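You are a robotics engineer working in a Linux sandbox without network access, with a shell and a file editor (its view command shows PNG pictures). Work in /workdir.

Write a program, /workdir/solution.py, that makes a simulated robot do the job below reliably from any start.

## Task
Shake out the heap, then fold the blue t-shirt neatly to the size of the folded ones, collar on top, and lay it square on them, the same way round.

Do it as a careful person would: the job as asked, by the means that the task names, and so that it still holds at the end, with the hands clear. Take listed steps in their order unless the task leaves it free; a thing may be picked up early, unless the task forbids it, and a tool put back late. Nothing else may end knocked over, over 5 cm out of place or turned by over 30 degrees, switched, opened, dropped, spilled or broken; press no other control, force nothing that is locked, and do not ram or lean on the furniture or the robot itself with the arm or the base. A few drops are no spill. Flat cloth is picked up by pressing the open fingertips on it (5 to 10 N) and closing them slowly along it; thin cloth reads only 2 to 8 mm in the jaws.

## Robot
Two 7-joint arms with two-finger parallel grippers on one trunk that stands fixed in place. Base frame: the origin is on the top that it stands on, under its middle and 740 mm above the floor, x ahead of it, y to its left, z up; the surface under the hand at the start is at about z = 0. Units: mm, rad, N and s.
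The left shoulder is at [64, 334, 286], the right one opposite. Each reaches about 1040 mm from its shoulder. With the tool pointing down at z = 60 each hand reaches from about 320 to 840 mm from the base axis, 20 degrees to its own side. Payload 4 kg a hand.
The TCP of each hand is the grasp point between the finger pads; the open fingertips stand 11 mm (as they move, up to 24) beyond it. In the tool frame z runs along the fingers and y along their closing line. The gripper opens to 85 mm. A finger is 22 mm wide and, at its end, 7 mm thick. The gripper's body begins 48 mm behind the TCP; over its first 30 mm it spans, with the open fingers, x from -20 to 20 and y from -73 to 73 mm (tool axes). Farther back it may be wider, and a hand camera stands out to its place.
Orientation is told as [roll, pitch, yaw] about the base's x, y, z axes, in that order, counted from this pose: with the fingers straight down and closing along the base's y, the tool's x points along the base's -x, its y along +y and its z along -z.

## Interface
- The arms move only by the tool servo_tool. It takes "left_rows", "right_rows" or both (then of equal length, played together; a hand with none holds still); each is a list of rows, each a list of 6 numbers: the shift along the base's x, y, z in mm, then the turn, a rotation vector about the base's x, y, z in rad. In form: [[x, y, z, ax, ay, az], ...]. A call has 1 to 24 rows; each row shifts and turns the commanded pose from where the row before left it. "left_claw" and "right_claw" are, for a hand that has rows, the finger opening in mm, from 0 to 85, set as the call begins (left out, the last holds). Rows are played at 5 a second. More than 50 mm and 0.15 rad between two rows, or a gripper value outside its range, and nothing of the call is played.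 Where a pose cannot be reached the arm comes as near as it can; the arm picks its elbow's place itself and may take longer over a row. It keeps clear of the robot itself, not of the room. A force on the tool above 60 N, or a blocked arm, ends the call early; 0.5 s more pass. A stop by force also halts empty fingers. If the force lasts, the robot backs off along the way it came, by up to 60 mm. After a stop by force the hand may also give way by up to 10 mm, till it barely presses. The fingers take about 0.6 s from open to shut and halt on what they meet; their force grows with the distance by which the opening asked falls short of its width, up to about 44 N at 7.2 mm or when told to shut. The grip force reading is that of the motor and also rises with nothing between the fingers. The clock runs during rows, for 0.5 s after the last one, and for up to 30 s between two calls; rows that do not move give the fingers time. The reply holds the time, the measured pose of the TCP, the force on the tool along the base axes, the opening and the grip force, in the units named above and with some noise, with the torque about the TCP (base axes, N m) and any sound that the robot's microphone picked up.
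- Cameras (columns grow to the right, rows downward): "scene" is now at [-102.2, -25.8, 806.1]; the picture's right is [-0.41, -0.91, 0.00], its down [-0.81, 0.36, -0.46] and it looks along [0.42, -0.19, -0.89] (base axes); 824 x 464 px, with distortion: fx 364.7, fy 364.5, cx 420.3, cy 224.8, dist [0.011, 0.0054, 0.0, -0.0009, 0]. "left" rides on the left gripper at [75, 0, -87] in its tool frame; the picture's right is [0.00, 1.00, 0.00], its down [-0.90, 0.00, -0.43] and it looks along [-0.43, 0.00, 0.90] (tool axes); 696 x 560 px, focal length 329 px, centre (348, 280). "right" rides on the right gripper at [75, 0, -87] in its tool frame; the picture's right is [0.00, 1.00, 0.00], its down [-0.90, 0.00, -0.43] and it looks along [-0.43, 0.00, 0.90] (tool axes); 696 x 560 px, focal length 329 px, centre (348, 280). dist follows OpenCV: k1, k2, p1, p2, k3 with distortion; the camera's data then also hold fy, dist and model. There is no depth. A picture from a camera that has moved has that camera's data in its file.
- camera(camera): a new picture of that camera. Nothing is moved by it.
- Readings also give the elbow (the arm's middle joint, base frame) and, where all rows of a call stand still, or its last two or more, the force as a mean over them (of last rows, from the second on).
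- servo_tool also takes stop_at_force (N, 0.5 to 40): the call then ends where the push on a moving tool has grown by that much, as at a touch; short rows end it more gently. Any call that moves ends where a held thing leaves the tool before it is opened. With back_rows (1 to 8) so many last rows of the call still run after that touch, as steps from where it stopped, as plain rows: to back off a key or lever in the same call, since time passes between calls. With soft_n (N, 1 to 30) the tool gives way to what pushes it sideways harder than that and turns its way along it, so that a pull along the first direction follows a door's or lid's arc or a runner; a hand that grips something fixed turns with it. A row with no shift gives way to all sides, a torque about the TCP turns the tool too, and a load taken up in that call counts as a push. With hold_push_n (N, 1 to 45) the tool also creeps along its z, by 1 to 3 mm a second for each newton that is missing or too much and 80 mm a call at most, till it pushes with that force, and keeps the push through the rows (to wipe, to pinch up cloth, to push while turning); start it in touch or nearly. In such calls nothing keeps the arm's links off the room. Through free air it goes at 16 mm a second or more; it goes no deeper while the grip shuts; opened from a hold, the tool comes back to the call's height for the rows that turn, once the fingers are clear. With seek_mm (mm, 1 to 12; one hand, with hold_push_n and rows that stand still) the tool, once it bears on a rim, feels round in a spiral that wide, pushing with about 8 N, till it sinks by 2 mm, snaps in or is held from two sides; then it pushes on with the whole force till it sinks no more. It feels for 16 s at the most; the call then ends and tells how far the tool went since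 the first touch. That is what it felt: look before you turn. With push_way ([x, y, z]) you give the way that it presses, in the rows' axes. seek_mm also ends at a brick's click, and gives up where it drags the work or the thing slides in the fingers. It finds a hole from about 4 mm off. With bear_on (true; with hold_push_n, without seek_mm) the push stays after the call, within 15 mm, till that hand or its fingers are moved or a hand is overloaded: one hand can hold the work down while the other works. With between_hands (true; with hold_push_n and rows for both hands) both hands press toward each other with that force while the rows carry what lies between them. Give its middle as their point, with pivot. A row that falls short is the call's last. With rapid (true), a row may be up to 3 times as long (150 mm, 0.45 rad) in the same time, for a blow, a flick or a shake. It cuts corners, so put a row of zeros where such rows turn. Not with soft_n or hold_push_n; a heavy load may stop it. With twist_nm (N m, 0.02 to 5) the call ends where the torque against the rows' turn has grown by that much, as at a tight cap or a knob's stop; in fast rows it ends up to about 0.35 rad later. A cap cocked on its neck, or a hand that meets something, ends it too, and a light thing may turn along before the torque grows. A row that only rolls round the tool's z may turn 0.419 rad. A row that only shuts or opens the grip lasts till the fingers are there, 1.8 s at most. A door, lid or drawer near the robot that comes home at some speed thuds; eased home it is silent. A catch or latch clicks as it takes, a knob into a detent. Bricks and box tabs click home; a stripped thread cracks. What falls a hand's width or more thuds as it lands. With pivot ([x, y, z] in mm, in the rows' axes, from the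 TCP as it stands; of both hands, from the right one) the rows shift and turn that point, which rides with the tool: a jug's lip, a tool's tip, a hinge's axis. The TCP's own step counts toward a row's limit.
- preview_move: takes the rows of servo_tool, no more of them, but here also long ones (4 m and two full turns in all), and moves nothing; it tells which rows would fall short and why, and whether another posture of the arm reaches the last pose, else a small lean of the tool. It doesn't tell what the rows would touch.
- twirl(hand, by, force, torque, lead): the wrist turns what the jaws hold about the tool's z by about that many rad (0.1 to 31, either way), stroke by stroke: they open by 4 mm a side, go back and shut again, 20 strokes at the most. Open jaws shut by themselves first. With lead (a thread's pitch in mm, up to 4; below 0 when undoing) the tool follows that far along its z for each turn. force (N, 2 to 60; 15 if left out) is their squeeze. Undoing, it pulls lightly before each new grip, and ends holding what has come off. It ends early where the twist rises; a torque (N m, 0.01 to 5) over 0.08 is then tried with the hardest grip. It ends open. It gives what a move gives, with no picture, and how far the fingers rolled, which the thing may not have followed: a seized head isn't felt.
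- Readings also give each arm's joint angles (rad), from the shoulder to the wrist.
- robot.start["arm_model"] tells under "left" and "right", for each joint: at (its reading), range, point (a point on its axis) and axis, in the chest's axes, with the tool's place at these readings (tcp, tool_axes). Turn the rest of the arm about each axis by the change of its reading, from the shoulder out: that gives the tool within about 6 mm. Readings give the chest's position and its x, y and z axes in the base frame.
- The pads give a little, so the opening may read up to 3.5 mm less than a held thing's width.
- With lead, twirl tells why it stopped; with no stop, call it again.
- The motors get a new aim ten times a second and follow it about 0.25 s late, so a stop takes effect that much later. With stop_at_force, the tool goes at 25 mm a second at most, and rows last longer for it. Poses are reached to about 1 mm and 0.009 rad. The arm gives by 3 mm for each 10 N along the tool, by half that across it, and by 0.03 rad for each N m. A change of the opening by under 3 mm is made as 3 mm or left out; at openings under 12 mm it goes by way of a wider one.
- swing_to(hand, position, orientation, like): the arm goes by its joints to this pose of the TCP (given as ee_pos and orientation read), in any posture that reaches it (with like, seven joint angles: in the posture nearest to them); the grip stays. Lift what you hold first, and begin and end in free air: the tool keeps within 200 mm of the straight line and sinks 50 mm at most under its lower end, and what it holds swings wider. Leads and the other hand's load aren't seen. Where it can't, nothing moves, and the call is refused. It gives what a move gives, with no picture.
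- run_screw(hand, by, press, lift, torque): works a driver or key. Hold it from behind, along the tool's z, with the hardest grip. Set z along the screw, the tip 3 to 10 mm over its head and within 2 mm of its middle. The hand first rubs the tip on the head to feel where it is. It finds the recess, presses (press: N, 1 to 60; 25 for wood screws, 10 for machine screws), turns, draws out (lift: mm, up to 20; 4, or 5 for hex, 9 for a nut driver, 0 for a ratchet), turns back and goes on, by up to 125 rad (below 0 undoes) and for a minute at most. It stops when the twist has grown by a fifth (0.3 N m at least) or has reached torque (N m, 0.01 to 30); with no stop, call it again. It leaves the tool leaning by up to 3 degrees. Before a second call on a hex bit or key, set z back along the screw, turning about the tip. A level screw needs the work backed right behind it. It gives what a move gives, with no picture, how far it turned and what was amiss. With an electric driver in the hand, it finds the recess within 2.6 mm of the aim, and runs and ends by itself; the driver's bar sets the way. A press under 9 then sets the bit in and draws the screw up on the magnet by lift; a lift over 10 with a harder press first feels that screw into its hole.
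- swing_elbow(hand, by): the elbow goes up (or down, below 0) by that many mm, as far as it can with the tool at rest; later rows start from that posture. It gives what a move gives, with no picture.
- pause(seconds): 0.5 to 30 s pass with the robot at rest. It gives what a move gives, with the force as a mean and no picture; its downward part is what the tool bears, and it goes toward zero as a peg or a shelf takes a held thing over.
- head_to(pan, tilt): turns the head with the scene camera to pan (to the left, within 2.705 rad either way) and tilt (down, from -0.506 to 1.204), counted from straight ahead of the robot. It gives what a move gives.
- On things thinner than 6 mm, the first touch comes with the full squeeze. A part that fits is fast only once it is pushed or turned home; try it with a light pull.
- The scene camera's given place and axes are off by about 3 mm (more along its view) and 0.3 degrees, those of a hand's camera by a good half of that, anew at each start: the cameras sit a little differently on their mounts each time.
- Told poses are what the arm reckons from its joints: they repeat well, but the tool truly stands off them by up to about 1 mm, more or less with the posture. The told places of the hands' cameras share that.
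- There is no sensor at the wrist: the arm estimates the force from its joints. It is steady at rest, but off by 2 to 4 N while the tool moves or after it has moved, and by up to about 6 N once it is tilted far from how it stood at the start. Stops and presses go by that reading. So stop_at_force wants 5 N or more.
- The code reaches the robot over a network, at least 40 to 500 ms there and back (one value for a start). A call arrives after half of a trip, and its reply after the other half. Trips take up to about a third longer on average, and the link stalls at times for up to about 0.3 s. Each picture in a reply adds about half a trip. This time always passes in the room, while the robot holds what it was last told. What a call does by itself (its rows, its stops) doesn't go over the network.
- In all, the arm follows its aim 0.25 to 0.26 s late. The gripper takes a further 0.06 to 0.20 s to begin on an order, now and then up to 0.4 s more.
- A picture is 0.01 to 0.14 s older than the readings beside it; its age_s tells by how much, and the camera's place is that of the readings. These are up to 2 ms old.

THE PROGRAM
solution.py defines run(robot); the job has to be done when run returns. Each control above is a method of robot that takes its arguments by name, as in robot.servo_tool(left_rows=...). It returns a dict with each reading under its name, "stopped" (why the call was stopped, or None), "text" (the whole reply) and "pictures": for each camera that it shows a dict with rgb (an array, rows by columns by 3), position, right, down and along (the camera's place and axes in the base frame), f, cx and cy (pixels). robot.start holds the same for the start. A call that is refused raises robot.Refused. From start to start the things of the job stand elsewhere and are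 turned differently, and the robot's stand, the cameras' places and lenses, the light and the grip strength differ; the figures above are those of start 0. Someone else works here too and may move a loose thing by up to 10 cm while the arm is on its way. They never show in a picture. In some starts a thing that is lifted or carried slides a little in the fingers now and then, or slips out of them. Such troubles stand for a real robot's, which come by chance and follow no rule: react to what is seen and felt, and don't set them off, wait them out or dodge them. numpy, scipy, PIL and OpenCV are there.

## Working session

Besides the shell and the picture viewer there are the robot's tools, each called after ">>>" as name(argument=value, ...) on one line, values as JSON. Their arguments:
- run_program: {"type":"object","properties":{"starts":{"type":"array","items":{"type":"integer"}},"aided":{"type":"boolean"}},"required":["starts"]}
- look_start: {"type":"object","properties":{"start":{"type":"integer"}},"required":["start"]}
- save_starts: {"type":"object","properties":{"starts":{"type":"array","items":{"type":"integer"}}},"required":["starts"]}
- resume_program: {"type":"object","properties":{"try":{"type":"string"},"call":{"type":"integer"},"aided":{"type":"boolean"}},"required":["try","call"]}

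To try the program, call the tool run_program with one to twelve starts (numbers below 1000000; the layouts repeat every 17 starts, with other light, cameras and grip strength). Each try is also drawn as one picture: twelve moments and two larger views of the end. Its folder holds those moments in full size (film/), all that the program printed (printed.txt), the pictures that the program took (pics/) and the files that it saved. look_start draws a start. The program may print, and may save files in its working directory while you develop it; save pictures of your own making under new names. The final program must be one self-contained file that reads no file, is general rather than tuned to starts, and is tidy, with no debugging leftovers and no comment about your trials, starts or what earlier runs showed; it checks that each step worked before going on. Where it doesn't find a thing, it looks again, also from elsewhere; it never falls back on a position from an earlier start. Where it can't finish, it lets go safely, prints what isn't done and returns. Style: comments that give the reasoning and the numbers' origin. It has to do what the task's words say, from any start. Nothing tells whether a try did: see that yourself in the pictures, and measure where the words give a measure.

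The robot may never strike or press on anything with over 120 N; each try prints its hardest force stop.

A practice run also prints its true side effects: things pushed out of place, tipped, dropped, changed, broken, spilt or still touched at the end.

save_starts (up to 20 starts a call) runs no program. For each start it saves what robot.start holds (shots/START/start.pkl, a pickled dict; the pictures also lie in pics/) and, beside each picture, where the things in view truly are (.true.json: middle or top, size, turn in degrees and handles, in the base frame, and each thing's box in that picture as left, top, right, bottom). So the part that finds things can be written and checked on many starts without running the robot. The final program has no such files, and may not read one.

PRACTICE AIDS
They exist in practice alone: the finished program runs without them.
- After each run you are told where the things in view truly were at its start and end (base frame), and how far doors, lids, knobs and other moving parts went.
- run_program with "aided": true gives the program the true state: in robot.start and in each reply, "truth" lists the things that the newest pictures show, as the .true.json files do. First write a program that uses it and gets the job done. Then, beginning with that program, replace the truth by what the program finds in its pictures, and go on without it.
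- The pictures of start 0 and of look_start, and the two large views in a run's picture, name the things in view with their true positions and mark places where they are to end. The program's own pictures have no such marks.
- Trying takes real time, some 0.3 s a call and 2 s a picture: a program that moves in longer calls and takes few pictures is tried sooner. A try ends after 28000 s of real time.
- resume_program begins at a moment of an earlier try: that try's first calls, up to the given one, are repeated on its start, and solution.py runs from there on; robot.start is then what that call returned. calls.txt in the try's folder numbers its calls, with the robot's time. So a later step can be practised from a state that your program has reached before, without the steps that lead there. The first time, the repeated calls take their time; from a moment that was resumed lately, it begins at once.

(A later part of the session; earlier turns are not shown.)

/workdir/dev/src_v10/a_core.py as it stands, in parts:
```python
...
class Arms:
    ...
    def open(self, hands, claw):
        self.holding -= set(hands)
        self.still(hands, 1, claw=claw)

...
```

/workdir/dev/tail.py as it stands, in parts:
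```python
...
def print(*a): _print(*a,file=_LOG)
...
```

```bash
cd /workdir && sed -n 1,420p src/c_job.py
```

```text
AT_TABLE = [(-0.2, 1.05), (0.15, 1.0), (-0.5, 1.1)]
AT_HANGING = (-0.15, 0.7)
PARK = {'left': np.array([470.0, 330.0, 330.0]), 'right': np.array([470.0, -480.0, 330.0])}
HEM_GRIP = 148.0
RISE = 49.0
TAPER = {'left': 12, 'right': 38}
PATIENCE = 2000
PATIENCE = 520  # dbg


class Job:
    def __init__(self, robot):
        self.robot = robot
        self.arms = Arms(robot)
        self.eyes = Eyes(robot)

    # Looking

    def park(self, hands=HANDS):
        for hand in hands:
            self.arms.swing(hand, PARK[hand], inward(hand, 20))

    def look_down(self, spot):
        turn = inward('left', 10)
        self.arms.go('left', at(spot, 440) - turn @ HAND_CAMERA, turn)
        return self.eyes.look('left')

    def survey(self):
        self.park()
        for head in AT_TABLE:
            try:
                return self.measure_table(self.eyes.scene(*head))
            except Trouble as trouble:
                print(f'Looking again from elsewhere: {trouble}.')
                self.eyes.shift.clear()
                self.park()
        raise Trouble('the heap and the pile were not found')

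    def measure_table(self, view):
        eyes = self.eyes
        eyes.calibrate('scene', view, (X > 50) & (X < 480) & (Y > -350))
        top = view.table_top()
        for hand in HANDS:
            near = eyes.look(hand)
            eyes.calibrate(hand, near, opened(top, 8))
        rough, fine = table_corner(top), table_corner(near.table_top())
        eyes.shift['scene'] = fine - rough if np.abs(fine - rough).max() < 20 else np.zeros(2)
        view.origin += at(eyes.shift['scene'], 0)
        self.far, self.right = rough + eyes.shift['scene']
        things = blobs(self.cloth_plan(view, 4), 2500)
        if len(things) < 2:
            raise Trouble('the heap and the pile are not both seen')
        heap, self.pile = sorted(things[:2], key=filled)
        print('table', self.far, self.right, eyes.shift, 'fill', [(round(filled(t), 2), *box_of(t)[:2]) for t in things])  # dbg
        self.measure_pile(heap)

    def measure_pile(self, beside):
        middle, near = box_of(self.pile)[0], grown(self.pile, 30) & ~grown(beside, 6)
        views = [self.look_down(middle + [ahead, 0]) for ahead in (90, -10)]
        inner = PLAN[depth_in(self.pile) > 35]

        def likeness(z):
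            return np.corrcoef([v.sample(v.hue[..., 1], np.c_[inner, np.full(len(inner), z)], 0) for v in views])[0, 1]
        self.height = max(np.arange(10.0, 120), key=likeness)
        top = largest(opened(self.cloth_plan(views[1], self.height - 4) & near, 4), 'the pile')
        middle, sizes, angle = box_of(top)
        printed = (views[1].plan(views[1].printed(), self.height) > 0.5) & top
        if area(printed) < 1500:
            raise Trouble('the print on the pile is not seen')
        k = max(range(4), key=lambda k: (PLAN[printed].mean(0) - middle) @ heading(angle + k * np.pi / 2))
        self.length, self.width = sizes[k % 2] + 8, sizes[1 - k % 2] + 4
        down = heading(angle + k * np.pi / 2)
        self.goal = Axes(middle - down * self.length / 2, np.radians(bearing(down) + 90))
        self.print_at, self.print_area = self.goal.into(PLAN[printed].mean(0)), area(printed)
        print('pile', middle, bearing(down), self.width, self.length, self.height, likeness(self.height), self.print_at, area(printed))  # dbg

    def cloth_plan(self, view, z):
        blue = opened(view.plan(view.blue, z, -1) > 0, 2)
        return ndimage.binary_fill_holes(closed(blue, 2)) & (Y > self.right - 80) & (X < self.far + 180)

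    def shirt_plan(self, view, z):
        return largest(opened(self.cloth_plan(view, z) & ~grown(self.pile, 8), 3), 'the shirt')

    def follow_pile(self, view):
        """Takes over the pile's new place if someone has moved it."""
        middle, sizes, _ = box_of(self.pile)
        for thing in blobs(self.cloth_plan(view, 4), 8000):
            place, size, _ = box_of(thing)
            alike = np.abs(np.sort(size) - np.sort(sizes)).max() < 15 and filled(thing) > 0.8
            if alike and 15 < np.linalg.norm(place - middle) < 130:
                self.pile = thing
                print('pile moved', place)  # dbg

    def look_at_table(self, z=4.0):
        """The scene camera's view and the shirt's plan in it."""
        for head in AT_TABLE:
            view = self.eyes.scene(*head)
            self.follow_pile(view)
            try:
                return view, self.shirt_plan(view, z)
            except Trouble:
                continue
        raise Trouble('the shirt is not seen on the table')

    # Shaking out

    def pick_up(self):
        """Takes the shirt where it lies thickest and says with which hand."""
        arms = self.arms
        try:
            shirt = self.look_at_table(30)[1] & ~grown(self.pile, 35) & (X < self.far - 20) & (Y > self.right + 20)
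        except Trouble:
            shirt = np.zeros_like(self.pile)
        depth = depth_in(shirt)
        on_table = shirt.any() and depth.max() > 12
        spot = PLAN[blobs(depth > 0.8 * depth.max(), 1)[0]].mean(0) if on_table else box_of(self.pile)[0]
        floor = 0 if on_table else self.height + 25
        hand = 'right' if spot[1] < 0 else 'left'
        turn = arms.reachable(hand, at(spot, floor + 15), inward(hand, 0, 20) @ LEANS)
        arms.go(hand, at(spot, 250) + [120, 0, 0], turn, claw=50)
        for z in (60, 35, 12) if on_table and area(shirt) < 80000 else ():
            arms.go(hand, at(spot, z), turn, claw=50)
            if arms.close(hand):
                break
            arms.open([hand], 50)
        else:
            arms.pinch({hand: (spot, -90 * SIDE[hand])}, spot + [20, 0], stack=floor)
        arms.go(hand, at(spot, floor + 250) + [60, 0, 0])
        return hand

    def hang_pose(self, hand, ahead=0.45):
        return np.array([min(400.0, self.far - 120), -40.0, 855.0]), frame([ahead, -0.87 * SIDE[hand], -0.2], UP)

    def hang_from(self, holder):
        arms, free = self.arms, OTHER[holder]
        if free in arms.holding:
            arms.open([free], 85)
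            place, turn = arms.pose(free)
            arms.go(free, place - 70 * turn[:, 2])
        top, turn = self.hang_pose(holder)
        waiting = at(top, 420) + [100, SIDE[free] * 290, 0], frame([0.2, -SIDE[free], -0.05], UP)
        arms.move({holder: [(top, turn)], free: [waiting]})
        if arms.last[free + '_joint angles'][0] > 0.5:
            arms.swing(free, *waiting)

    def lowest_tip(self, views, top):
        points = np.moveaxis(np.mgrid[-170:171:4, -170:171:4, -620:-150:3], 0, -1).reshape(-1, 3) + top
        for view, cloth, margin in views:
            points = points[view.off(cloth, points) < margin]
        if len(points) < 50:
            raise Trouble('the hanging shirt is not seen')
        low = np.sort(points[:, 2])[5]
        lowest = points[points[:, 2] <= low + 3.5]
        seed = lowest[np.argmin(np.linalg.norm(lowest - lowest.mean(0), axis=1))]
        tip = points[(points[:, 2] < low + 10) & (np.linalg.norm(points[:, :2] - seed[:2], axis=1) < 35)]
        print('tip', tip.mean(0).round(), low, 'spread', np.ptp(tip, axis=0), len(tip))  # dbg
        return at(tip.mean(0), low + 2)

    def take_lowest(self, holder, depth):
        arms, eyes, free = self.arms, self.eyes, OTHER[holder]
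        top, turn = arms.place(holder), frame([-0.3, -SIDE[free], 0.05], UP)
        way, views = turn[:, 2], []

        def look_from(place):
            arms.go(free, place - 62 * UP, turn, claw=85)
            view = eyes.look(free)
            views.insert(0, (view, view.hanging(), 1.5))
        view = eyes.scene(*AT_HANGING)
        sheet = np.moveaxis(np.mgrid[0:1, -100:101:5, -620:-150:4], 0, -1).reshape(-1, 3) + top
        seen = sheet[view.off(view.hanging(), sheet) < 1]
        if len(seen) < 20:
            raise Trouble('the hanging shirt is not seen')
        for ahead in (135, -5):
            look_from(at(top, np.sort(seen[:, 2])[3] + 20) + [ahead, 190 * SIDE[free], 0])
        view = eyes.scene(*AT_HANGING)
        views.append((view, view.cloth(), 8))
        look_from(self.lowest_tip(views, top) - 105 * at(way, 0))
        grasp = self.lowest_tip(views, top) + depth * UP + (TIP + 3) * way
        arms.move({free: [(grasp - 90 * way, turn), (grasp, turn)]}, step=30)
        if not arms.close(free):
            arms.open([free], 85)
            arms.go(free, grasp - 150 * way)
            return None
        return top[2] - grasp[2]

    def hand_over(self, old, length):
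        new = OTHER[old]
        span = max(0.7 * length, 200) - 40
        level = at(self.hang_pose(new)[0], 620) + [0, SIDE[new] * 0.3 * span, 0]
        aside = level + [0, SIDE[old] * span, -40]
        self.arms.move({new: [(level, frame([0.2, -SIDE[new], -0.2], UP))],
                        old: [(aside, frame([0.4, -SIDE[old], -0.5], UP))]})
        self.hang_from(new)

    def shake_out(self, holder, at_tip):
        """Hand over hand to the lowest tip, until two opposite tips are held. Gives their distance."""
        self.hang_from(holder)
        grips, misses = int(at_tip), 0
        while misses < 4:
            self.arms.shake(90)
            length = self.take_lowest(holder, 10 + 6 * min(misses, 2))
            print('length', length)  # dbg
            if length is None:
                misses += 1
                self.arms.go(holder, *self.hang_pose(holder, (0.45, 1.4, 0.0)[misses % 3]))
            elif (grips >= 1 and length > 440) or (grips >= 2 and length > 400) or grips >= 4:
                return length
            else:
                self.hand_over(holder, length)
                holder, grips, misses = OTHER[holder], grips + 1, 0
        raise Trouble('the hanging shirt could not be gripped')

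    def lay_diagonal(self, length):
        arms, span = self.arms, np.clip(length - 22, 220, 505)
        middle = np.clip(Y[self.pile].min() - 275, self.right + 195, self.right + 265)

        def both(x, z, tilt, ahead=0):
            return {h: [([x, middle + SIDE[h] * span / 2, max(z, 60 * SIDE[h])], inward(h, tilt, ahead))] for h in HANDS}
        arms.move(both(420, 485, 55))
        arms.shake(70)
        end = self.far - 85
        start = max(end - 330, 200)
        legs = both(start, 365, 45, 15), both(start + 50, 250, 40), both(end, 20, 35)
        arms.move({h: sum((leg[h] for leg in legs), []) for h in HANDS})
        arms.let_go(['left'], 50)
        self.park(['left'])

    def change_ends(self, shirt):
        """The right hand lets go of its end of the diagonal and takes the other one."""
        arms = self.arms
        spot = corner(shirt, (X < self.far - 25) & ~grown(self.pile, 30), [0.3, 1], HOLD)
        arms.let_go(['right'], 50)
        arms.pinch({'right': (spot, 90)}, PLAN[shirt].mean(0), lean=15)
        arms.go('right', at(spot, 130))

    def take_sleeve(self, axes):
        """The left hand pinches the free sleeve. Says whether it has caught nothing else."""
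        arms, spot = self.arms, axes.out(SLEEVE_GRIP * NEAR)
        arms.pinch({'left': (spot, bearing(axes.v))}, axes.out([0, LENGTH / 2]), lean=21)
        arms.go('left', at(spot, 130))
        return arms.last['left_opening'] < 3.95

    # Laying flat

    def sag(self):
        """How far the held edge hangs under the line between the hands."""
        view, (left, right) = self.eyes.scene(*AT_HANGING), map(self.arms.place, HANDS)
        cloth, plumb = view.cloth(), np.outer(np.arange(120), -UP)
        return np.median([np.argmax(view.sample(cloth, left + k * (right - left) + plumb, 0) > 0.5) for k in (0.5, 0.6, 0.7)])

    def hold_side(self, span, twist):
        """Holds the shirt up by sleeve and hem, spreads the hands till it is taut and shakes it. Gives the span."""
        arms = self.arms

        def spread():
            return {'left': [([380, span - 335, 500 + RISE], downward(twist - 90, 8))], 'right': [([380, -335, 500], inward('right', 25))]}
        arms.move({h: [([380, arms.place(h)[1], path[0][0][2] - 170], inward(h, 20))] + path for h, path in spread().items()})
        for _ in range(3):
            sag = self.sag()
            print('sag', sag, span)  # dbg
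            if sag < 20:
                break
            span += min(3 + 2 * sag ** 2 / span, 25)
            arms.move(spread())
        arms.shake(60)
        print('sag', self.sag(), span)  # dbg
        return span

    def lay_side(self, span, twist, brush):
        collar = min(Y[self.pile].min() - 10, self.right + LENGTH + 45)
        foot = np.clip(self.far - 360, 165, 200)
        stations = [(150, -28), (160, 30), (300, 45), (300, -28)] * brush
        stations += [(90, -28), (105, 10), (foot, 40), (foot + 155, 190), (foot + 245, 300)]
        nearest, places = {'left': 90, 'right': 195}, {}
        for h in HANDS:
            drop = HEM_GRIP + RISE * (h == 'left') + OUTLINE[:, 0].max()
            places[h] = np.array([(max(x, nearest[h]), collar - SLEEVE_GRIP[1], drop - down)
                                  for x, down in stations + [(foot + drop - 46, drop - 16)]])
        offset = ((places['left'] - places['right']) ** 2).sum(1)
        places['right'][:, 1] -= np.sqrt(span ** 2 + RISE ** 2 - offset)
        paths = {'left': [(p, downward(twist - 90, 8)) for p in places['left'][:-1]],
                 'right': [(p, inward('right', 20)) for p in places['right'][:-1]]}
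        self.arms.move({h: paths[h] + [(places[h][-1], inward(h, 16, -9))] for h in HANDS})
        return self.laid(Axes([foot + 230, collar - 15], 0))

    def laid(self, guess):
        """Finds the laid shirt's frame, how far its edges are off a flat shirt's, and whether the print shows."""
        view, shirt = self.look_at_table()
        depth, hem = depth_in(shirt), guess.out(NEAR_CORNER)
        near = np.linalg.norm(PLAN - hem, axis=2) < 110 + max(0, -lookup(depth, [hem])[0])
        axes, _ = fit_edge(shirt, np.r_[COLLAR_EDGE, NEAR_EDGE], np.arange(-16, 17, 4), NEAR_CORNER, near)
        misses = [np.percentile(np.abs(lookup(depth, axes.out(edge), -99)), 85) for edge in (NEAR_EDGE, COLLAR_EDGE)]
        misses.append(max(0, axes.into(PLAN[shirt])[:, 0].min() + 250))
        printed = area((view.plan(view.printed()) > 0.5) & shirt)
        print('laid', axes.origin, round(np.degrees(axes.angle), 1), 'print', printed, 'near/collar/sleeve', np.round(misses), 'grips', [axes.into(self.arms.place(h)[:2]) for h in HANDS])  # dbg
        neck = neck_offset(shirt, axes)
        print('neck', neck)  # dbg
        return Axes(axes.out([neck, 0]), axes.angle - neck / LENGTH), misses, printed > 1500

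    def pull_straight(self, axes):
        """Drags the laid shirt till it is taut across and square to the table."""
        arms = self.arms
        ends = axes.out([[0, 0], [0, LENGTH]])[:, 0]
        goal = Axes([max(self.far - 20 - self.width / 2, ends.max()), axes.origin[1]], 0)
        spots = {h: axes.into(arms.place(h)[:2]) for h in HANDS}
        spots = {h: goal.out([max(u, HEM_GRIP + RISE * (h == 'left') - 10), v]) for h, (u, v) in spots.items()}
        over = max(0, max(x for x, _ in spots.values()) - self.far - 110)
        arms.move({h: [(at(spots[h] - [over, 0], 16), None)] for h in HANDS})
        return self.laid(goal)

    def take_near_side(self, axes, at_tip):
        """Pinches the near sleeve, at its tip or on its top edge, and the near hem corner."""
        shirt = self.look_at_table()[1] & (Y > self.right + 2)
        v = axes.into(PLAN)[..., 1]
        sleeve = (v < 230) & (X > 135)
        spots = {'left': corner(shirt, sleeve, -axes.u - 0.3 * axes.v, 14),
                 'right': corner(shirt, v > 300, -axes.u + axes.v, HOLD)}
        if not at_tip:
            tip = corner(shirt, v < 230, -axes.u - 0.3 * axes.v, 3)
            back = np.clip(np.linalg.norm(axes.into(tip) - OUTLINE[2] * NEAR) - 195, 18, 44)
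            print('tip', axes.into(tip), back)  # dbg
            spots['left'] = corner(shirt, sleeve & (np.abs(np.linalg.norm(PLAN - tip, axis=2) - back) < 3), -axes.v, 11)
        self.arms.pinch({h: (spots[h], bearing(SIDE[h] * axes.v)) for h in HANDS}, axes.out([0, 300]), 9 if at_tip else 21)
        print('near', {h: axes.into(self.arms.place(h)[:2]) for h in HANDS})  # dbg

    def turn_over(self, axes):
        """Lets go of the far side and takes the near one. Gives a span at which that is sure to be slack."""
        arms = self.arms
        arms.move({h: [(arms.place(h) + [-25, 0, 55], None), ([self.far - 65, arms.place(h)[1], 55], None)] for h in HANDS})
        arms.let_go(HANDS, 50)
        self.take_near_side(axes, False)
        return np.clip(np.linalg.norm(arms.place('left') - arms.place('right')), 300, 368)

    def lay_flat(self):
        """Lays the shirt and turns it over until it lies flat on its front. Gives its frame, or None."""
        span = 350.0
        for turns in range(5):
            for twist, brush in ((25, False), (45, True)):
                span = self.hold_side(span, twist)
                axes, (side, collar, sleeve), front = self.lay_side(span, twist, brush)
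                ready = turns and not front and side < 20 and abs(np.degrees(axes.angle)) < 8
                if side > 45 or (sleeve < 40 and not (ready and collar > 16)):
                    break
            if ready and collar < 20:
                axes, (side, collar, sleeve), _ = self.pull_straight(axes)
                if max(side, collar) < 12 + turns and sleeve < 45:
                    return axes
            if side > 45 or collar > 100 or turns - front >= 3:
                break
            span = self.turn_over(axes)
        self.hold_side(span, 0)
        return None

    def open_out(self):
        holder, at_tip = self.pick_up(), False
        for _ in range(6):
            self.lay_diagonal(self.shake_out(holder, at_tip))
            shirt = self.look_at_table()[1]
            axes = free_sleeve(shirt)
            if axes is None:
                self.change_ends(shirt)
                holder, at_tip = 'right', True
            else:
                holder, at_tip = 'left', self.take_sleeve(axes)
                axes = self.lay_flat() if at_tip else None
            if axes is not None:
                return axes
            if self.out_of_time():
                break
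        raise Trouble('the shirt would not lie flat')

    def out_of_time(self):
        return self.arms.last['time_s'] > PATIENCE

    # Folding

    def fold_side(self, axes, side):
        """Carries the held sleeve and hem corner over the crease on that side of u."""
        arms, paths = self.arms, {}
        for h in HANDS:
            start = flat = axes.into(arms.place(h)[:2])
            if h == 'left':
                root = OUTLINE[2] * [side, 1]
                flat = root + np.linalg.norm(start - root) * heading(np.radians(35)) * [side, 1] + [0, 22]
            flap = side * (flat[0] + 11) - (self.width / 2 - TAPER[h])
            land = flat - [side * (2 * flap - 10), 0]
            lean = -np.degrees(np.arcsin(arms.pose(h)[1][1, 2])) * SIDE[h]
            print('fold', side, h, start, land)  # dbg
            paths[h] = [(at(axes.out(start + k * (land - start)), 14 + lift * flap),
                         inward(h, lean, (0 if side > 0 else 28) * k))
                        for k, lift in ((0.2, 0.45), (0.5, 0.7), (0.8, 0.45), (1.0, 0.0))]
        arms.move(paths, step=30)
        arms.let_go(HANDS)

    def fold_half(self, axes):
        arms = self.arms
        self.park()
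        self.look_down(axes.out([0, 200])); self.park(['left'])  # dbg
        shirt = self.look_at_table(10)[1]
        axes, length, widths = centred(shirt, axes)
        if abs(length - LENGTH) > 30 or not -45 < widths.max() - self.width < 20 or widths.min() < 0.5 * self.width:
            raise Trouble(f'the sides did not fold straight ({length:.0f} by {widths.min():.0f} to {widths.max():.0f} mm)')
        print('neck', neck_offset(shirt, axes))  # dbg
        if abs(neck_offset(shirt, axes)) > 24:
            raise Trouble('the collar is not in the middle')
        spots = end_corners(shirt & (Y > self.right + 2), axes, 20)
        arms.pinch({h: (axes.out(spots[h]), bearing(SIDE[h] * axes.v)) for h in HANDS}, axes.out([0, LENGTH / 2]), 15, 3)
        fold = self.length + 9
        arc = [(0.08, 0.25), (0.25, 0.6), (0.5, 0.85), (0.8, 0.5), (1.0, 0.0)]
        arms.move({h: [(at(axes.out([u, v + k * (2 * (fold - v) + 25)]), 22 + lift * (v - fold)), arms.pose(h)[1]) for k, lift in arc]
                   for h, (u, v) in spots.items()})
        arms.let_go(HANDS)
        return axes

    # Stacking

    def take_folded(self, axes):
        self.park()
        self.look_at_table()
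        shirt = self.shirt_plan(self.look_down(axes.out([0, self.length / 2])), 12)
```

```bash
cd /workdir && sed -n 421,1000p src/c_job.py; cat dev/tail.py; cat dev/build.py
```

```text
        _, length, widths = centred(shirt, axes)
        if not -28 < length - self.length < 16 or not -34 < widths.max() - self.width < 14:
            raise Trouble(f'the folded shirt is not the size of the others ({length:.0f} by {widths.max():.0f} mm)')
        self.measure_pile(shirt)
        self.look_down(axes.out([0, self.length / 2]))
        spots = end_corners(shirt, axes, 28)
        self.arms.pinch({h: (axes.out(spots[h]), bearing(SIDE[h] * axes.u)) for h in HANDS}, axes.out([0, self.length / 2]), 27, 5)

    def stack(self, axes):
        arms, goal = self.arms, self.goal
        across = (arms.place('right') - arms.place('left')) * [0.5, 0.5, 0]
        turns = {h: arms.pose(h)[1] for h in HANDS}
        hang = self.height + self.length - 15
        first, last = max(-12, 175 - goal.origin[0]), self.length - HOLD + 1
        turned = np.radians(bearing(-goal.u) - bearing(across))
        lifted = (arms.place('left') + across)[:2] - 60 * axes.v
        stations = [(lifted, 110, 0, 0), (lifted, hang + 30, 0, 0)]
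        stations += [(lifted + k * (goal.out([0, 370 - goal.origin[0]]) - lifted), hang + 40, k, 15 * k) for k in (0.25, 0.5, 0.75, 1)]
        stations += [(goal.out([0, first]), hang + 15, 1, 30), (goal.out([0, last]), self.height + 15, 1, 30)]
        paths = {h: [] for h in HANDS}
        for middle, z, k, lean in stations:
            spin = Rotation.from_rotvec(at(goal.u, 0) * np.radians(lean)) * Rotation.from_rotvec(UP * k * turned)
            for h in HANDS:
                paths[h].append((at(middle, z) - SIDE[h] * spin.apply(across) * [1, 1, 0], spin.as_matrix() @ turns[h]))
        arms.move({h: path[:-1] for h, path in paths.items()})
        arms.move({h: path[-1:] for h, path in paths.items()}, step=25)
        arms.let_go(HANDS)
        self.park()

    def check_stack(self):
        goal = self.goal
        view = self.look_down(goal.out([0, self.length / 2]))
        top = largest(self.cloth_plan(view, self.height + 12) & grown(self.pile, 120), 'the pile')
        u, v = goal.into(PLAN[top]).T
        over = np.array([-u.min() - self.width / 2, u.max() - self.width / 2, -v.min(), v.max() - self.length])
        printed = (view.plan(view.printed(), self.height + 32) > 0.5) & top
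        off = goal.into(PLAN[printed].mean(0)) - self.print_at if area(printed) > 1500 else np.full(2, np.inf)
        print('check over', over, 'print off', off, area(printed))  # dbg
        self.park(['left'])
        self.eyes.scene(0.45, 1.1)  # dbg
        if (over > [21, 21, 18, 26]).any():
            raise Trouble('the shirt overhangs the pile')
        if (np.abs(off) > [24, 42]).any() or area(printed) < 0.75 * self.print_area:
            raise Trouble('the shirt does not lie smooth and square on the pile')

    def fold_and_stack(self):
        axes = self.open_out()
        self.fold_side(axes, 1)
        self.take_near_side(axes, True)
        self.fold_side(axes, -1)
        axes = self.fold_half(axes)
        self.take_folded(axes)
        self.stack(axes)
        self.check_stack()

    def put_down(self):
        """Lowers whatever is held onto the clear middle of the table, lets go and parks."""
        arms = self.arms
        for _ in range(3):
            try:
                arms.still(HANDS, 2)
                arms.holding = {h for h in arms.holding if arms.has_cloth(h)}
                if arms.holding:
                    arms.move({h: [(at(arms.place(h), max(arms.place(h)[2], 280)), None)] for h in HANDS}, slack=80)
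                    apart = {h: 110 if len(arms.holding) == 2 else 0 if h in arms.holding else 330 for h in HANDS}
                    arms.move({h: [([self.far - 190, -150 + SIDE[h] * apart[h], z if h in arms.holding else 330], inward(h, 30))
                                   for z in (max(arms.place(h)[2], 330), 80)] for h in HANDS}, slack=400)
                break
            except (Trouble, self.robot.Refused) as trouble:
                print(f'While putting the shirt down: {trouble}.')
        arms.open(HANDS, 50)
        for hand in HANDS:
            try:
                arms.go(hand, arms.place(hand) + max(0, 250 - arms.place(hand)[2]) * UP, slack=80)
            except (Trouble, self.robot.Refused) as trouble:
                print(f'While lifting the {hand} hand: {trouble}.')
        self.park()


def run(robot):
    job = Job(robot)
    try:
        job.survey()
    except (Trouble, robot.Refused) as trouble:
        print(f'Not done: {trouble}; the heap has not been touched.')
        return
    for _ in range(8):
        try:
            job.fold_and_stack()
            print('The shirt lies folded on the pile.')
            h = job.pick_up(); job.arms.go(h, *job.hang_pose(h)); job.eyes.scene(*AT_TABLE[0]); print('picked from pile', job.arms.last[h + '_opening']); job.put_down()  # dbg
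            return
        except (Trouble, robot.Refused) as trouble:
            print(f'Starting again: {trouble}.')
            job.put_down()
        if job.out_of_time():
            break
    print('Not done: the shirt does not lie neatly folded on the pile.')

# ---------------- development wrapper ----------------
import time as _time, pickle as _pickle, base64 as _b64, traceback as _tb, zlib as _zlib
_LOG=open('log.txt','w',buffering=1); _print=print; _T0=_time.time()
np.set_printoptions(precision=1,suppress=True,linewidth=200)
def print(*a): _print(*a,file=_LOG)
class Proxy:
    def __init__(s,r,n0): s._r=r; s.start=r.start; s.Refused=r.Refused; s.n=n0; s.truth=None; s.last=r.start; s.stage=''
    def __getattr__(s,name):
        f=getattr(s._r,name)
        def call(**kw):
            s.n+=1
            try: rep=f(**kw)
            except s.Refused as e:
                print('#%d'%s.n,name,'REFUSED',e); raise
            if 'left_ee_pos' in rep: s.last=rep
            nrows=max([len(v) for k,v in kw.items() if k.endswith('_rows')]+[0])
            print('#%d'%s.n,name,'t',rep.get('time_s'),'real %.0f'%(_time.time()-_T0),{k:(v if not isinstance(v,list) else np.round(v,2).tolist()) for k,v in kw.items() if not k.endswith('_rows')},nrows,'STOP %s'%rep['stopped'] if rep.get('stopped') else '')
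            for h in('left','right'):
                if h+'_ee_pos' in rep and (h+'_rows' in kw or kw.get('hand')==h): print('     ',h[0],rep[h+'_ee_pos'],'F',rep.get(h+'_mean force') or rep[h+'_ft_force'],'op',rep[h+'_opening'],rep[h+'_grip_force'],np.round(rep[h+'_joint angles'],1).tolist())
            for l in rep['text'].split('\n'):
                if not l.startswith(('left_','right_','chest','head','time_s','truth','taken','left joints','right joints')) and l.strip(): print('      >>',l[:260])
            for t in rep.get('truth') or []:
                if t['name']=='blue t-shirt':
                    s.truth=t
                    if name=='camera': print('      truth',t['own_corners'],t['neck'],t['lies_open'],t['top_z'])
            for c,p in (rep.get('pictures') or {}).items():
                _pickle.dump(dict(p,truth=s.truth,alltruth=rep.get('truth'),tag=s.stage,hands={h:(s.last[h+'_ee_pos'],s.last[h+'_orientation']) for h in('left','right')}),open('p%03d_%s.pkl'%(s.n,c),'wb'))
            return rep
        return call
def _pack(x): return ('AXES',x.origin,x.angle) if isinstance(x,Axes) else x
def _unpack(x): return Axes(*x[1:]) if isinstance(x,tuple) and isinstance(x[0],str) and x[0]=='AXES' else x
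def _state(job):
    return dict(job={k:_pack(v) for k,v in job.__dict__.items() if k not in('robot','arms','eyes')},hue=job.eyes.table_hue,shift=job.eyes.shift,head=job.eyes.head,holding=job.arms.holding,aim=job.arms.aim)
def _wrap(name):
    f=getattr(Job,name)
    def g(self,*a,**k):
        r=self.robot; print('== %s @%d'%(name,r.n),[x for x in a if isinstance(x,(str,float,int))]); old=r.stage; r.stage=name
        try: open('s%03d_%s.st'%(r.n,name),'wb').write(_zlib.compress(_pickle.dumps(dict(_state(self),args=[('AXES',x.origin,x.angle) if isinstance(x,Axes) else x for x in a],kw=k))))
        except Exception as e: print('no state',e)
        try: return f(self,*a,**k)
        finally: r.stage=old
    setattr(Job,name,g)
for _n in STAGES:
    if hasattr(Job,_n): _wrap(_n)
_run=run
def run(robot):
    global START
    r=Proxy(robot,0); job=None
    try:
        if not STATES and 'experiment' not in globals(): _run(r)
        else:
            st={}
            if STATES:
                first=robot.start
                if 'left_ee_pos' not in first: first=r.pause(seconds=0.5)
                r.start=r.last=dict(first,**MODEL)
                def miss(s):
                    aim=_pickle.loads(_zlib.decompress(_b64.b64decode(s[3])))['aim']
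                    return abs(s[0]-first['time_s'])+sum(np.abs(aim[h][0]-first[h+'_ee_pos']).sum() for h in HANDS)/10
                t,n,START,blob=min(STATES,key=miss); r.n+=n; print('resumed',t,n,START,first['time_s'])
                st=_pickle.loads(_zlib.decompress(_b64.b64decode(blob)))
            job=Job(r)
            if st: job.__dict__.update({k:_unpack(v) for k,v in st['job'].items()}); job.eyes.table_hue=st['hue']; job.eyes.shift=st.get('shift',{}); job.eyes.head=st['head']; job.arms.holding=st['holding']; job.arms.aim=st['aim']
            experiment(job,*[Axes(*x[1:]) if isinstance(x,tuple) and x[0]=='AXES' else x for x in st.get('args',())])
    except Exception:
        print(_tb.format_exc()); _print(_tb.format_exc()[-300:])
    if job is not None: open('s%03d_end.st'%r.n,'wb').write(_zlib.compress(_pickle.dumps(dict(_state(job),args=(),kw={}))))
    _print('calls',r.n,'t',r.last.get('time_s'),'real %.0f'%(_time.time()-_T0))
import sys,glob,base64,re,os
# build.py [experiment.py] [state.st ...]
src=''.join(open(f).read() for f in sorted(glob.glob('/workdir/src/*.py')))
exp=''; states=[]
for a in sys.argv[1:]:
    if a.endswith('.py'): exp+=open(a).read()
    if a.endswith('.st'):
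        n=int(os.path.basename(a)[1:].split('_')[0]); t=0; d=os.path.dirname(a)
        for l in open(d+'/log.txt'):
            m=re.match(r'#(\d+) \w+ t ([\d.]+)',l)
            if m and int(m[1])<=n: t=float(m[2])
        states.append((t,n,int(d.split('start')[1]),base64.b64encode(open(a,'rb').read()).decode())); print(a,t,n)
stages=open('/workdir/dev/stages.txt').read().split()
import pickle
st=pickle.load(open('/workdir/shots/0/start.pkl','rb'))
out=src+'\n'+exp+'\nSTAGES=%r\nSTATES=%r\nMODEL=%r\n'%(stages,states,{k:st[k] for k in('arm_model','chest position')})+open('/workdir/dev/tail.py').read()
open('/workdir/solution.py','w').write(out); compile(out,'s','exec'); print('built')
```

```bash
cd /workdir && ls; ls tries 2>/dev/null | tail -14; cat dev/sum.sh; cat dev/res.sh; cat dev/seq2.py; cat dev/endfit.py; cat dev/top.py; cat dev/pick.py
```

```text
dev
pics
runs
shots
solution.py
src
start0
#!/bin/bash
for d in $(ls -d runs/$1* | sort -t t -k3 -n); do echo "--- $d"; awk '/^#[0-9]+ [a-z_]+ t [0-9]/{t=$4} /^(length|sag|diagonal|laid|neck|picked|Looking|check|Starting|While|Not done|The shirt|pile moved|Traceback|[A-Za-z]*Error)/{ if ($1=="length") printf "L%d ",$2; else if ($1=="sag") printf "s%d@%d ",$2,$3; else print "[" t "] " $0}' $d/log.txt | sed 's/array//g; s/np.float[0-9]*//g; s/near\/collar\/sleeve//; s/\.[0-9]\{3,\}//g; s/  */ /g' | cut -c1-200; done
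#!/bin/bash
# res.sh run... : flat lay, strip, package and result of runs
k=0
for r in "$@"; do
d=$(ls -d runs/$r*); k=$((k+1))
python3 - $d $k <<'P'
import sys,glob,pickle,os,subprocess,cv2,numpy as np
d,k=sys.argv[1:]
def tagged(cam,tag): return [f for f in sorted(glob.glob(d+f'/p*_{cam}.pkl')) if pickle.load(open(f,'rb'))['tag']==tag]
ims=[]
def top(f,box,z):
    subprocess.run(['python3','dev/top.py','/tmp/t.png','1','1.1',f],env=dict(os.environ,BOX=box,Z=str(z),GAIN='1.5')); ims.append(cv2.imread('/tmp/t.png'))
s=tagged('scene','pull_straight'); 
if s: top(s[-1],'180,580,-440,120',3)
s=tagged('left','fold_half')
if s: top(s[-1],'200,600,-440,120',10)
s=tagged('left','take_folded')
if s: top(s[-1],'200,600,-220,140',14)
s=tagged('left','check_stack')
if s:
    c=[a for a in pickle.load(open(s[-1],'rb'))['alltruth'] or [] if a['name'].startswith('folded')]
    c=c[0]['centre'] if c else pickle.load(open(s[-1],'rb'))['position']
    top(s[-1],'%d,%d,%d,%d'%(c[0]-200,c[0]+200,c[1]-180,c[1]+180),52)
h=min(i.shape[0] for i in ims); cv2.imwrite(f'/tmp/row{k}.png',np.hstack([i[:h] for i in ims]))
P
done
python3 - $k <<'P'
import sys,cv2,numpy as np
ims=[cv2.imread(f'/tmp/row{i+1}.png') for i in range(int(sys.argv[1]))]; w=max(i.shape[1] for i in ims)
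cv2.imwrite('/tmp/a.png',np.vstack([np.pad(i,((0,0),(0,w-i.shape[1]),(0,0))) for i in ims]))
P
import sys,glob,pickle,cv2,numpy as np,subprocess,os
# seq2.py run_startN:k ... : state before the pinch, first hanging view and lay for lay number k
cols=[]
for a in sys.argv[1:]:
    r,k=a.split(':'); d=glob.glob('runs/'+r+'*')[0]
    fs=sorted(glob.glob(d+'/p*_scene.pkl')); P=[pickle.load(open(f,'rb')) for f in fs]
    i=[i for i,p in enumerate(P) if p['tag']=='lay_side'][int(k)]
    j=i-1
    while P[j-1]['tag']=='hold_side': j-=1
    im=cv2.cvtColor(P[j]['rgb'],cv2.COLOR_RGB2BGR)[130:340,320:580]
    im=np.clip(im*(90/np.median(im)),0,255).astype(np.uint8); im=cv2.resize(im,(390,315),interpolation=cv2.INTER_CUBIC)
    cv2.putText(im,a,(2,14),0,0.5,(0,255,255),1)
    tiles=[]
    for g in (fs[j-1],fs[i]):
        subprocess.run(['python3','dev/top.py','/tmp/t.png','1','1.4',g],env=dict(os.environ,BOX='120,620,-420,126',Z='3',GAIN='1.4')); t=cv2.imread('/tmp/t.png')
        if g==fs[j-1]:
            for h in('left','right'):
                x,y,_=P[j]['hands'][h][0]
            st=[s for s in sorted(glob.glob(d+'/s*_hold_side.st')) if int(s.split('/s')[-1][:3])<=int(fs[j][-13:-10])][-1]
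            import zlib; aim=pickle.loads(zlib.decompress(open(st,'rb').read()))['aim']
            for h in aim: cv2.circle(t,(int((126-aim[h][0][1])/1.4),int((620-aim[h][0][0])/1.4)),4,(0,0,255),-1)
        tiles.append(cv2.resize(t,(390,357)))
    cols.append(np.vstack([tiles[0],im,tiles[1]]))
cv2.imwrite('/tmp/a.png',np.hstack(cols))
exec(open('dev/fake.py').read())
import re,sys
for d in sorted(sum((glob.glob('runs/'+r+'*') for r in sys.argv[1:]),[])):
    log=open(d+'/log.txt').read()
    if 'check over' not in log: continue
    f=[f for f in sorted(glob.glob(d+'/p*_left.pkl')) if pic(f)['tag']=='check_stack'][-1]
    p=pic(f); job=Job(Fake()); st=load_state(job,sorted(glob.glob(d+'/s*_check_stack.st'))[-1])
    piles=[a for a in p['alltruth'] if a['name'].startswith('folded')]
    t=p['truth']
    tf=log[log.rindex('== take_folded'):]
    m=re.search(r'outline v (\S+) (\S+)',tf); L=float(m[2])-float(m[1])
    near=np.array(re.search(r'near \[(.*?)\]',tf)[1].split(),float); far=np.array(re.search(r'far  \[(.*?)\]',tf)[1].split(),float)
    g=job.goal
    c=g.into(piles[0]['centre'][:2])-[0,job.length/2] if piles else None
    print(d[5:],'pkg L %.0f W %.0f'%(L,(far-near).max()),'goal %.0f x %.0f'%(job.width,job.length),'pile c',c,'neck',g.into(t['neck'][:2]),t['neck'][2],'mid',g.into(t['centre'][:2])-[0,job.length/2],'top',t['top_z'],re.search(r'check over.*',tf)[0][6:60])
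import sys,pickle,cv2,numpy as np
sys.path.insert(0,'/workdir/dev')
from geo import *
from show import sheet
# top.py out cols scale files  (ortho views of the work area); env BOX
import os
x0,x1,y0,y1=map(float,os.environ.get('BOX','50,620,-480,200').split(','))
z=float(os.environ.get('Z',2))
out,cols,s=sys.argv[1],int(sys.argv[2]),float(sys.argv[3]); ims=[]
for f in sys.argv[4:]:
    p=pickle.load(open(f,'rb')); im=ortho(p,x0,x1,y0,y1,s,z)
    im=np.clip(im.astype(float)*float(os.environ.get('GAIN',1.4)),0,255).astype(np.uint8)
    im=grid(im,int(x0),int(x1),int(y0),int(y1),s)[:,:,::-1].copy()
    t=p.get('truth')
    if t:
        for k,c in enumerate(t['own_corners']+[t['neck']]):
            q=(int((y1-c[1])/s),int((x1-c[0])/s)); cv2.circle(im,q,2,(255,0,255),-1); cv2.putText(im,'0123N'[k],(q[0]+3,q[1]),0,0.4,(255,0,255),1)
    for a in p.get('alltruth') or []:
        if a['name'].startswith('folded') and a['centre'][2]>20:
            an=np.radians(a['yaw']); e1=np.array([np.cos(an),np.sin(an)])*a['size'][0]/2; e2=np.array([-np.sin(an),np.cos(an)])*a['size'][1]/2
            q=np.array([np.array(a['centre'][:2])+i*e1+j*e2 for i,j in((1,1),(1,-1),(-1,-1),(-1,1))])
            cv2.polylines(im,[np.c_[(y1-q[:,1])/s,(x1-q[:,0])/s].astype(np.int32)],True,(0,0,255),1)
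    cv2.putText(im,f.replace('runs/','').replace('.pkl','').replace('start','s')+' '+str(t['lies_open'] if t else ''),(3,im.shape[0]-5),0,0.42,(0,255,255),1); ims.append(im)
sheet(ims,cols,out)
import sys,glob,pickle
# pick.py run tag [camera] -> files
run,tags=sys.argv[1],sys.argv[2].split(','); cam=sys.argv[3] if len(sys.argv)>3 else 'scene'
for d in sorted(glob.glob(f'/workdir/runs/{run}*'),key=lambda d:int(d.split('start')[1])):
    for f in sorted(glob.glob(d+f'/p*_{cam}.pkl')):
        if pickle.load(open(f,'rb'))['tag'] in tags: print(f.replace('/workdir/',''))
```

```bash
cd /workdir && dev/sum.sh 038_start99; dev/sum.sh 038_start104; ls runs | tail -13; ls runs/038_start99* | head -80
```

```text
--- runs/038_start99
L270 L477 [107.2] diagonal 1 [283.8 -5.8] 39 104128.0
[126.2] Starting again: the cloth left the left hand.
L330 L429 L489 [256.0] diagonal 0 [321.7 29.5] 37 104440.0
s50@350 s25@367 s14@373 s6@373 [291.4] laid [387.2 63.5] 13.8 print 9108.0 [ 6. 15. 4.] grips [([207.9, 121.5]), ([ 70.7, 471.6])]
[291.4] neck 36
s11@368 s11@368 [324.2] laid [401.5 66.5] 3.7 print 0.0 [4. 5. 0.] grips [([210.1, 85. ]), ([138.6, 448.8])]
[324.2] neck 10
[326.7] laid [420.2 66.7] 1.6 print 0.0 [4. 6. 0.] grips [([212.4, 85.5]), ([137. , 449.5])]
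[326.7] neck 12
[368.5] Starting again: the sides did not fold straight (484 by 100 to 208 mm).
L309 L465 [461.2] diagonal 4 [219.6 39. ] 69 94172.0
L522 [524.7] diagonal 3 [567.9 22.8] 6 48012.0
[538.6] Starting again: the shirt would not lie flat.
[559.4] Not done: the shirt does not lie neatly folded on the pile.
--- runs/038_start104
L270 L480 [96.4] diagonal 0 [287.7 -23.7] 46 104932.0
s0@350 s0@350 [128.7] laid [401. 83.1] 6.5 print 9768.0 [ 4. 26. 0.] grips [([200.7, 111.8]), ([112.1, 454.6])]
[128.7] neck 14
s21@361 s18@366 s17@366 [159.7] laid [410.1 83.3] -0.4 print 0.0 [3. 3. 1.] grips [([202.8, 87.2]), ([156.8, 454.5])]
[159.7] neck 4
[160.8] laid [417.8 84.4] 0.4 print 0.0 [2. 4. 0.] grips [([203. , 87.3]), ([157.2, 455.4])]
[160.8] neck 6
[198.6] Starting again: the sides did not fold straight (482 by 104 to 206 mm).
L288 L435 L441 [301.0] diagonal 2 [508.6 49.3] 1 74568.0
L525 [352.9] diagonal 0 [373.7 -17.4] 32 82836.0
s8@350 s9@350 [382.4] laid [439.2 98. ] 4.6 print 0.0 [ 9. 68. 0.] grips [([163.3, 119.8]), ([ 88.9, 461.6])]
[382.4] neck -50
s26@333 s22@340 s17@346 s17@346 [414.9] laid [419.3 85.3] -1.4 print 8692.0 [ 5. 14. 7.] grips [([195.3, 86.6]), ([155.5, 433.1])]
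[414.9] neck -22
s35@337 s25@347 s20@354 s16@359 [451.5] laid [407.6 91.6] 3.0 print 0.0 [ 4. 14. 4.] grips [([198.6, 108.9]), ([132. , 464.4])]
[451.5] neck -4
[452.6] laid [429.2 88.6] 1.2 print 0.0 [ 3. 14. 0.] grips [([201.3, 113.5]), ([131.9, 466.4])]
[452.6] neck 4
[488.1] neck -4
[567.1] check over [12.5 1.6 -0.4 13.1] print off [ 0.6 -17.6] 8440.0
[571.1] The shirt lies folded on the pile.
[593.1] picked from pile 2.0
037_start96
038_start100
038_start101
038_start102
038_start103
038_start104
038_start105
038_start106
038_start107
038_start108
038_start97
038_start98
038_start99
calls.txt
film
film.png
log.txt
p004_scene.pkl
p005_left.pkl
p006_right.pkl
p008_left.pkl
p010_left.pkl
p011_scene.pkl
p019_scene.pkl
p021_left.pkl
p023_left.pkl
p024_scene.pkl
p026_left.pkl
p034_scene.pkl
p036_right.pkl
p038_right.pkl
p039_scene.pkl
p041_right.pkl
p051_scene.pkl
p065_scene.pkl
p073_scene.pkl
p075_left.pkl
p077_left.pkl
p078_scene.pkl
p080_left.pkl
p088_scene.pkl
p090_right.pkl
p092_right.pkl
p093_scene.pkl
p095_right.pkl
p103_scene.pkl
p105_left.pkl
p107_left.pkl
p108_scene.pkl
p110_left.pkl
p120_scene.pkl
p127_scene.pkl
p129_scene.pkl
p131_scene.pkl
p133_scene.pkl
p137_scene.pkl
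p141_scene.pkl
p147_scene.pkl
p149_scene.pkl
p153_scene.pkl
p155_scene.pkl
p159_scene.pkl
p169_left.pkl
p171_scene.pkl
p178_scene.pkl
p187_scene.pkl
p189_left.pkl
p191_left.pkl
p192_scene.pkl
p194_left.pkl
p202_scene.pkl
p204_right.pkl
p206_right.pkl
p207_scene.pkl
p209_right.pkl
p219_scene.pkl
p229_scene.pkl
p231_left.pkl
p233_left.pkl
p234_scene.pkl
p236_left.pkl
p246_scene.pkl
pics
printed.txt
s000_survey.st
s006_measure_pile.st
s010_open_out.st
s010_pick_up.st
s017_take_lowest.st
s028_hand_over.st
s033_take_lowest.st
s043_lay_diagonal.st
s051_take_sleeve.st
```

```bash
cd /workdir && for r in 038_start99 038_start104; do python3 - $r <<'P'
import sys,glob,pickle
d='runs/'+sys.argv[1]
for f in sorted(glob.glob(d+'/p*.pkl')):
    t=pickle.load(open(f,'rb'))['tag']
    if t in('pull_straight','take_near_side','fold_half','fold_side'): print(f,t)
P
done; grep -n -A22 "== fold_side" runs/038_start99/log.txt | cut -c1-220 | head -70
```

```text
runs/038_start99/p141_scene.pkl take_near_side
runs/038_start99/p155_scene.pkl pull_straight
runs/038_start99/p159_scene.pkl take_near_side
runs/038_start99/p169_left.pkl fold_half
runs/038_start99/p171_scene.pkl fold_half
runs/038_start104/p068_scene.pkl take_near_side
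runs/038_start104/p084_scene.pkl pull_straight
runs/038_start104/p088_scene.pkl take_near_side
runs/038_start104/p098_left.pkl fold_half
runs/038_start104/p100_scene.pkl fold_half
runs/038_start104/p207_scene.pkl take_near_side
runs/038_start104/p227_scene.pkl take_near_side
runs/038_start104/p246_scene.pkl pull_straight
runs/038_start104/p250_scene.pkl take_near_side
runs/038_start104/p260_left.pkl fold_half
runs/038_start104/p262_scene.pkl fold_half
399:== fold_side @155 [1]
400-fold 1 left [202.5  80.5] [-19.2 117.4]
401-fold 1 right [136.3 446.3] [-14.3 446.3]
402-#156 servo_tool t 330.7 real 2231 {} 12 
403-      l [413.7, -43.4, 34.2] F [0.3, 0.1, 2.9] op 2.0 27.1 [0.4, 0.8, -0.4, 1.8, 0.2, 0.4, 0.7]
404-      r [419.2, -385.4, 34.0] F [-0.1, -0.8, 1.1] op 3.9 26.8 [-0.4, 0.7, 0.0, 2.1, -0.5, 0.6, 2.4]
405-#157 servo_tool t 332.1 real 2243 {'left_claw': 28, 'right_claw': 28} 1 
406-      l [413.6, -43.2, 34.4] F [0.09, 0.47, 2.11] op 28.0 0.0 [0.4, 0.8, -0.4, 1.8, 0.2, 0.4, 0.7]
407-      r [419.3, -385.7, 34.0] F [0.11, -0.83, 0.89] op 28.0 0.0 [-0.4, 0.7, 0.0, 2.1, -0.5, 0.6, 2.4]
408-#158 servo_tool t 334.6 real 2256 {} 4 
409-      l [414.7, -43.3, 160.3] F [-0.7, 1.4, 0.4] op 28.0 0.1 [0.3, 0.6, -0.5, 1.7, 0.1, 0.7, 0.7]
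410-      r [419.2, -385.9, 161.2] F [-0.2, -0.3, 0.7] op 28.0 0.0 [-0.3, 0.4, 0.1, 2.0, -0.4, 1.0, 2.2]
411-== take_near_side @158 [True]
412-#159 camera t None real 2257 {'camera': 'scene'} 0 
413-      truth [[414.0, -392.0, 6.0], [281.0, -418.0, 2.0], [169.0, -55.0, 1.0], [438.0, -33.0, 5.0]] [422.0, 56.0, 2.0] 0.7 45.0
414-#160 servo_tool t 338.1 real 2263 {'left_claw': 32, 'right_claw': 32} 10 
415-      l [183.7, -63.8, 25.9] F [-0.2, 1.6, 4.1] op 31.9 0.3 [1.1, 0.7, -0.2, 2.1, 0.3, 0.2, 0.0]
416-      r [285.7, -413.6, 27.3] F [0.2, 0.0, 3.3] op 31.9 0.2 [-0.8, 0.6, -0.1, 2.3, -0.5, 0.5, 2.8]
417-#161 servo_tool t 339.5 real 2275 {'hold_push_n': 6, 'push_way': [0, 0, -1]} 3 
418-      l [183.6, -63.8, 25.8] F [-0.27, 2.07, 5.47] op 31.9 0.4 [1.1, 0.7, -0.2, 2.1, 0.3, 0.2, 0.0]
419-      r [286.0, -413.3, 27.1] F [0.0, 0.08, 5.47] op 31.9 0.1 [-0.8, 0.6, -0.1, 2.3, -0.5, 0.5, 2.8]
420-#162 servo_tool t 345.8 real 2338 {'hold_push_n': 6, 'push_way': [0, 0, -1], 'left_claw': 0, 'right_claw': 0} 3 
421-      l [184.0, -64.4, 26.7] F [1.15, 1.05, 6.02] op 3.6 6.9 [1.1, 0.7, -0.2, 2.1, 0.3, 0.2, 0.0]
--
424:== fold_side @162 [-1]
425-fold -1 left [-248.6  134.3] [ 30.7 156.2]
426-fold -1 right [-147.5  471. ] [-18.5 471. ]
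427-#163 servo_tool t 349.9 real 2377 {} 15 
428-      l [475.1, -85.4, 31.8] F [-0.2, -0.5, 3.1] op 3.6 6.8 [0.4, 1.3, -0.5, 0.8, 0.1, 1.4, 0.8]
429-      r [426.0, -411.9, 31.2] F [-0.3, 0.5, 0.8] op 3.6 6.3 [-0.3, 0.9, 0.1, 1.5, -0.2, 1.3, 2.0]
430-#164 servo_tool t 351.3 real 2389 {'left_claw': 28, 'right_claw': 28} 1 
431-      l [475.2, -86.1, 32.5] F [-0.43, -0.23, 4.35] op 28.0 0.1 [0.4, 1.3, -0.5, 0.8, 0.1, 1.4, 0.8]
432-      r [426.4, -412.0, 32.5] F [-0.57, 0.07, 1.96] op 28.0 0.0 [-0.3, 0.9, 0.1, 1.5, -0.2, 1.3, 2.0]
433-#165 servo_tool t 353.0 real 2398 {} 4 
434-      l [475.2, -86.2, 158.2] F [0.9, -0.3, 0.6] op 27.7 0.2 [0.4, 1.1, -0.6, 0.7, 0.1, 1.7, 0.8]
435-      r [426.2, -412.7, 159.4] F [0.9, 1.3, 0.7] op 27.7 0.0 [-0.3, 0.7, 0.1, 1.5, -0.2, 1.5, 2.0]
436-== fold_half @165 []
437-#166 swing_to t 356.8 real 2401 {'hand': 'left', 'position': [470.0, 338.21, 352.55], 'orientation': [0.0, 0.35, 1.57], 'like': [-0.5, 0.5, -0.5, 1.5, -0.3, 1.3, 1.6]} 0 
438-      l [469.5, 338.1, 352.2] F [-1.3, 0.8, 1.0] op 27.7 0.0 [-0.6, 0.3, -0.5, 1.4, -0.2, 1.5, 1.7]
439-#167 swing_to t 359.4 real 2403 {'hand': 'right', 'position': [470.0, -488.21, 352.55], 'orientation': [0.0, 0.35, -1.57], 'like': [-0.5, 0.5, -0.5, 1.5, -0.3, 1.3, 1.6]} 0 
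440-      r [469.6, -488.3, 353.1] F [-0.7, 0.0, -0.2] op 27.7 0.0 [-0.8, 0.5, -0.4, 1.2, -0.1, 1.6, 2.0]
441-#168 servo_tool t 363.0 real 2405 {} 10 
442-      l [433.3, -73.6, 341.8] F [-1.7, 0.2, 0.6] op 27.7 0.0 [0.5, 0.5, -0.6, 1.1, 0.2, 1.4, 0.6]
443-#169 camera t None real 2406 {'camera': 'left'} 0 
444-      truth [[429.0, -395.0, 8.0], [424.0, -411.0, 14.0], [465.0, -87.0, 28.0], [440.0, -39.0, 5.0]] [419.0, 52.0, 2.0] 0.46 45.0
445-#170 swing_to t 368.5 real 2410 {'hand': 'left', 'position': [470.0, 338.21, 352.55], 'orientation': [0.0, 0.35, 1.57], 'like': [-0.5, 0.5, -0.5, 1.5, -0.3, 1.3, 1.6]} 0 
446-      l [470.4, 338.1, 352.0] F [-1.9, 0.4, 0.6] op 27.7 0.0 [-0.7, 0.3, -0.6, 1.4, -0.2, 1.5, 1.7]
```

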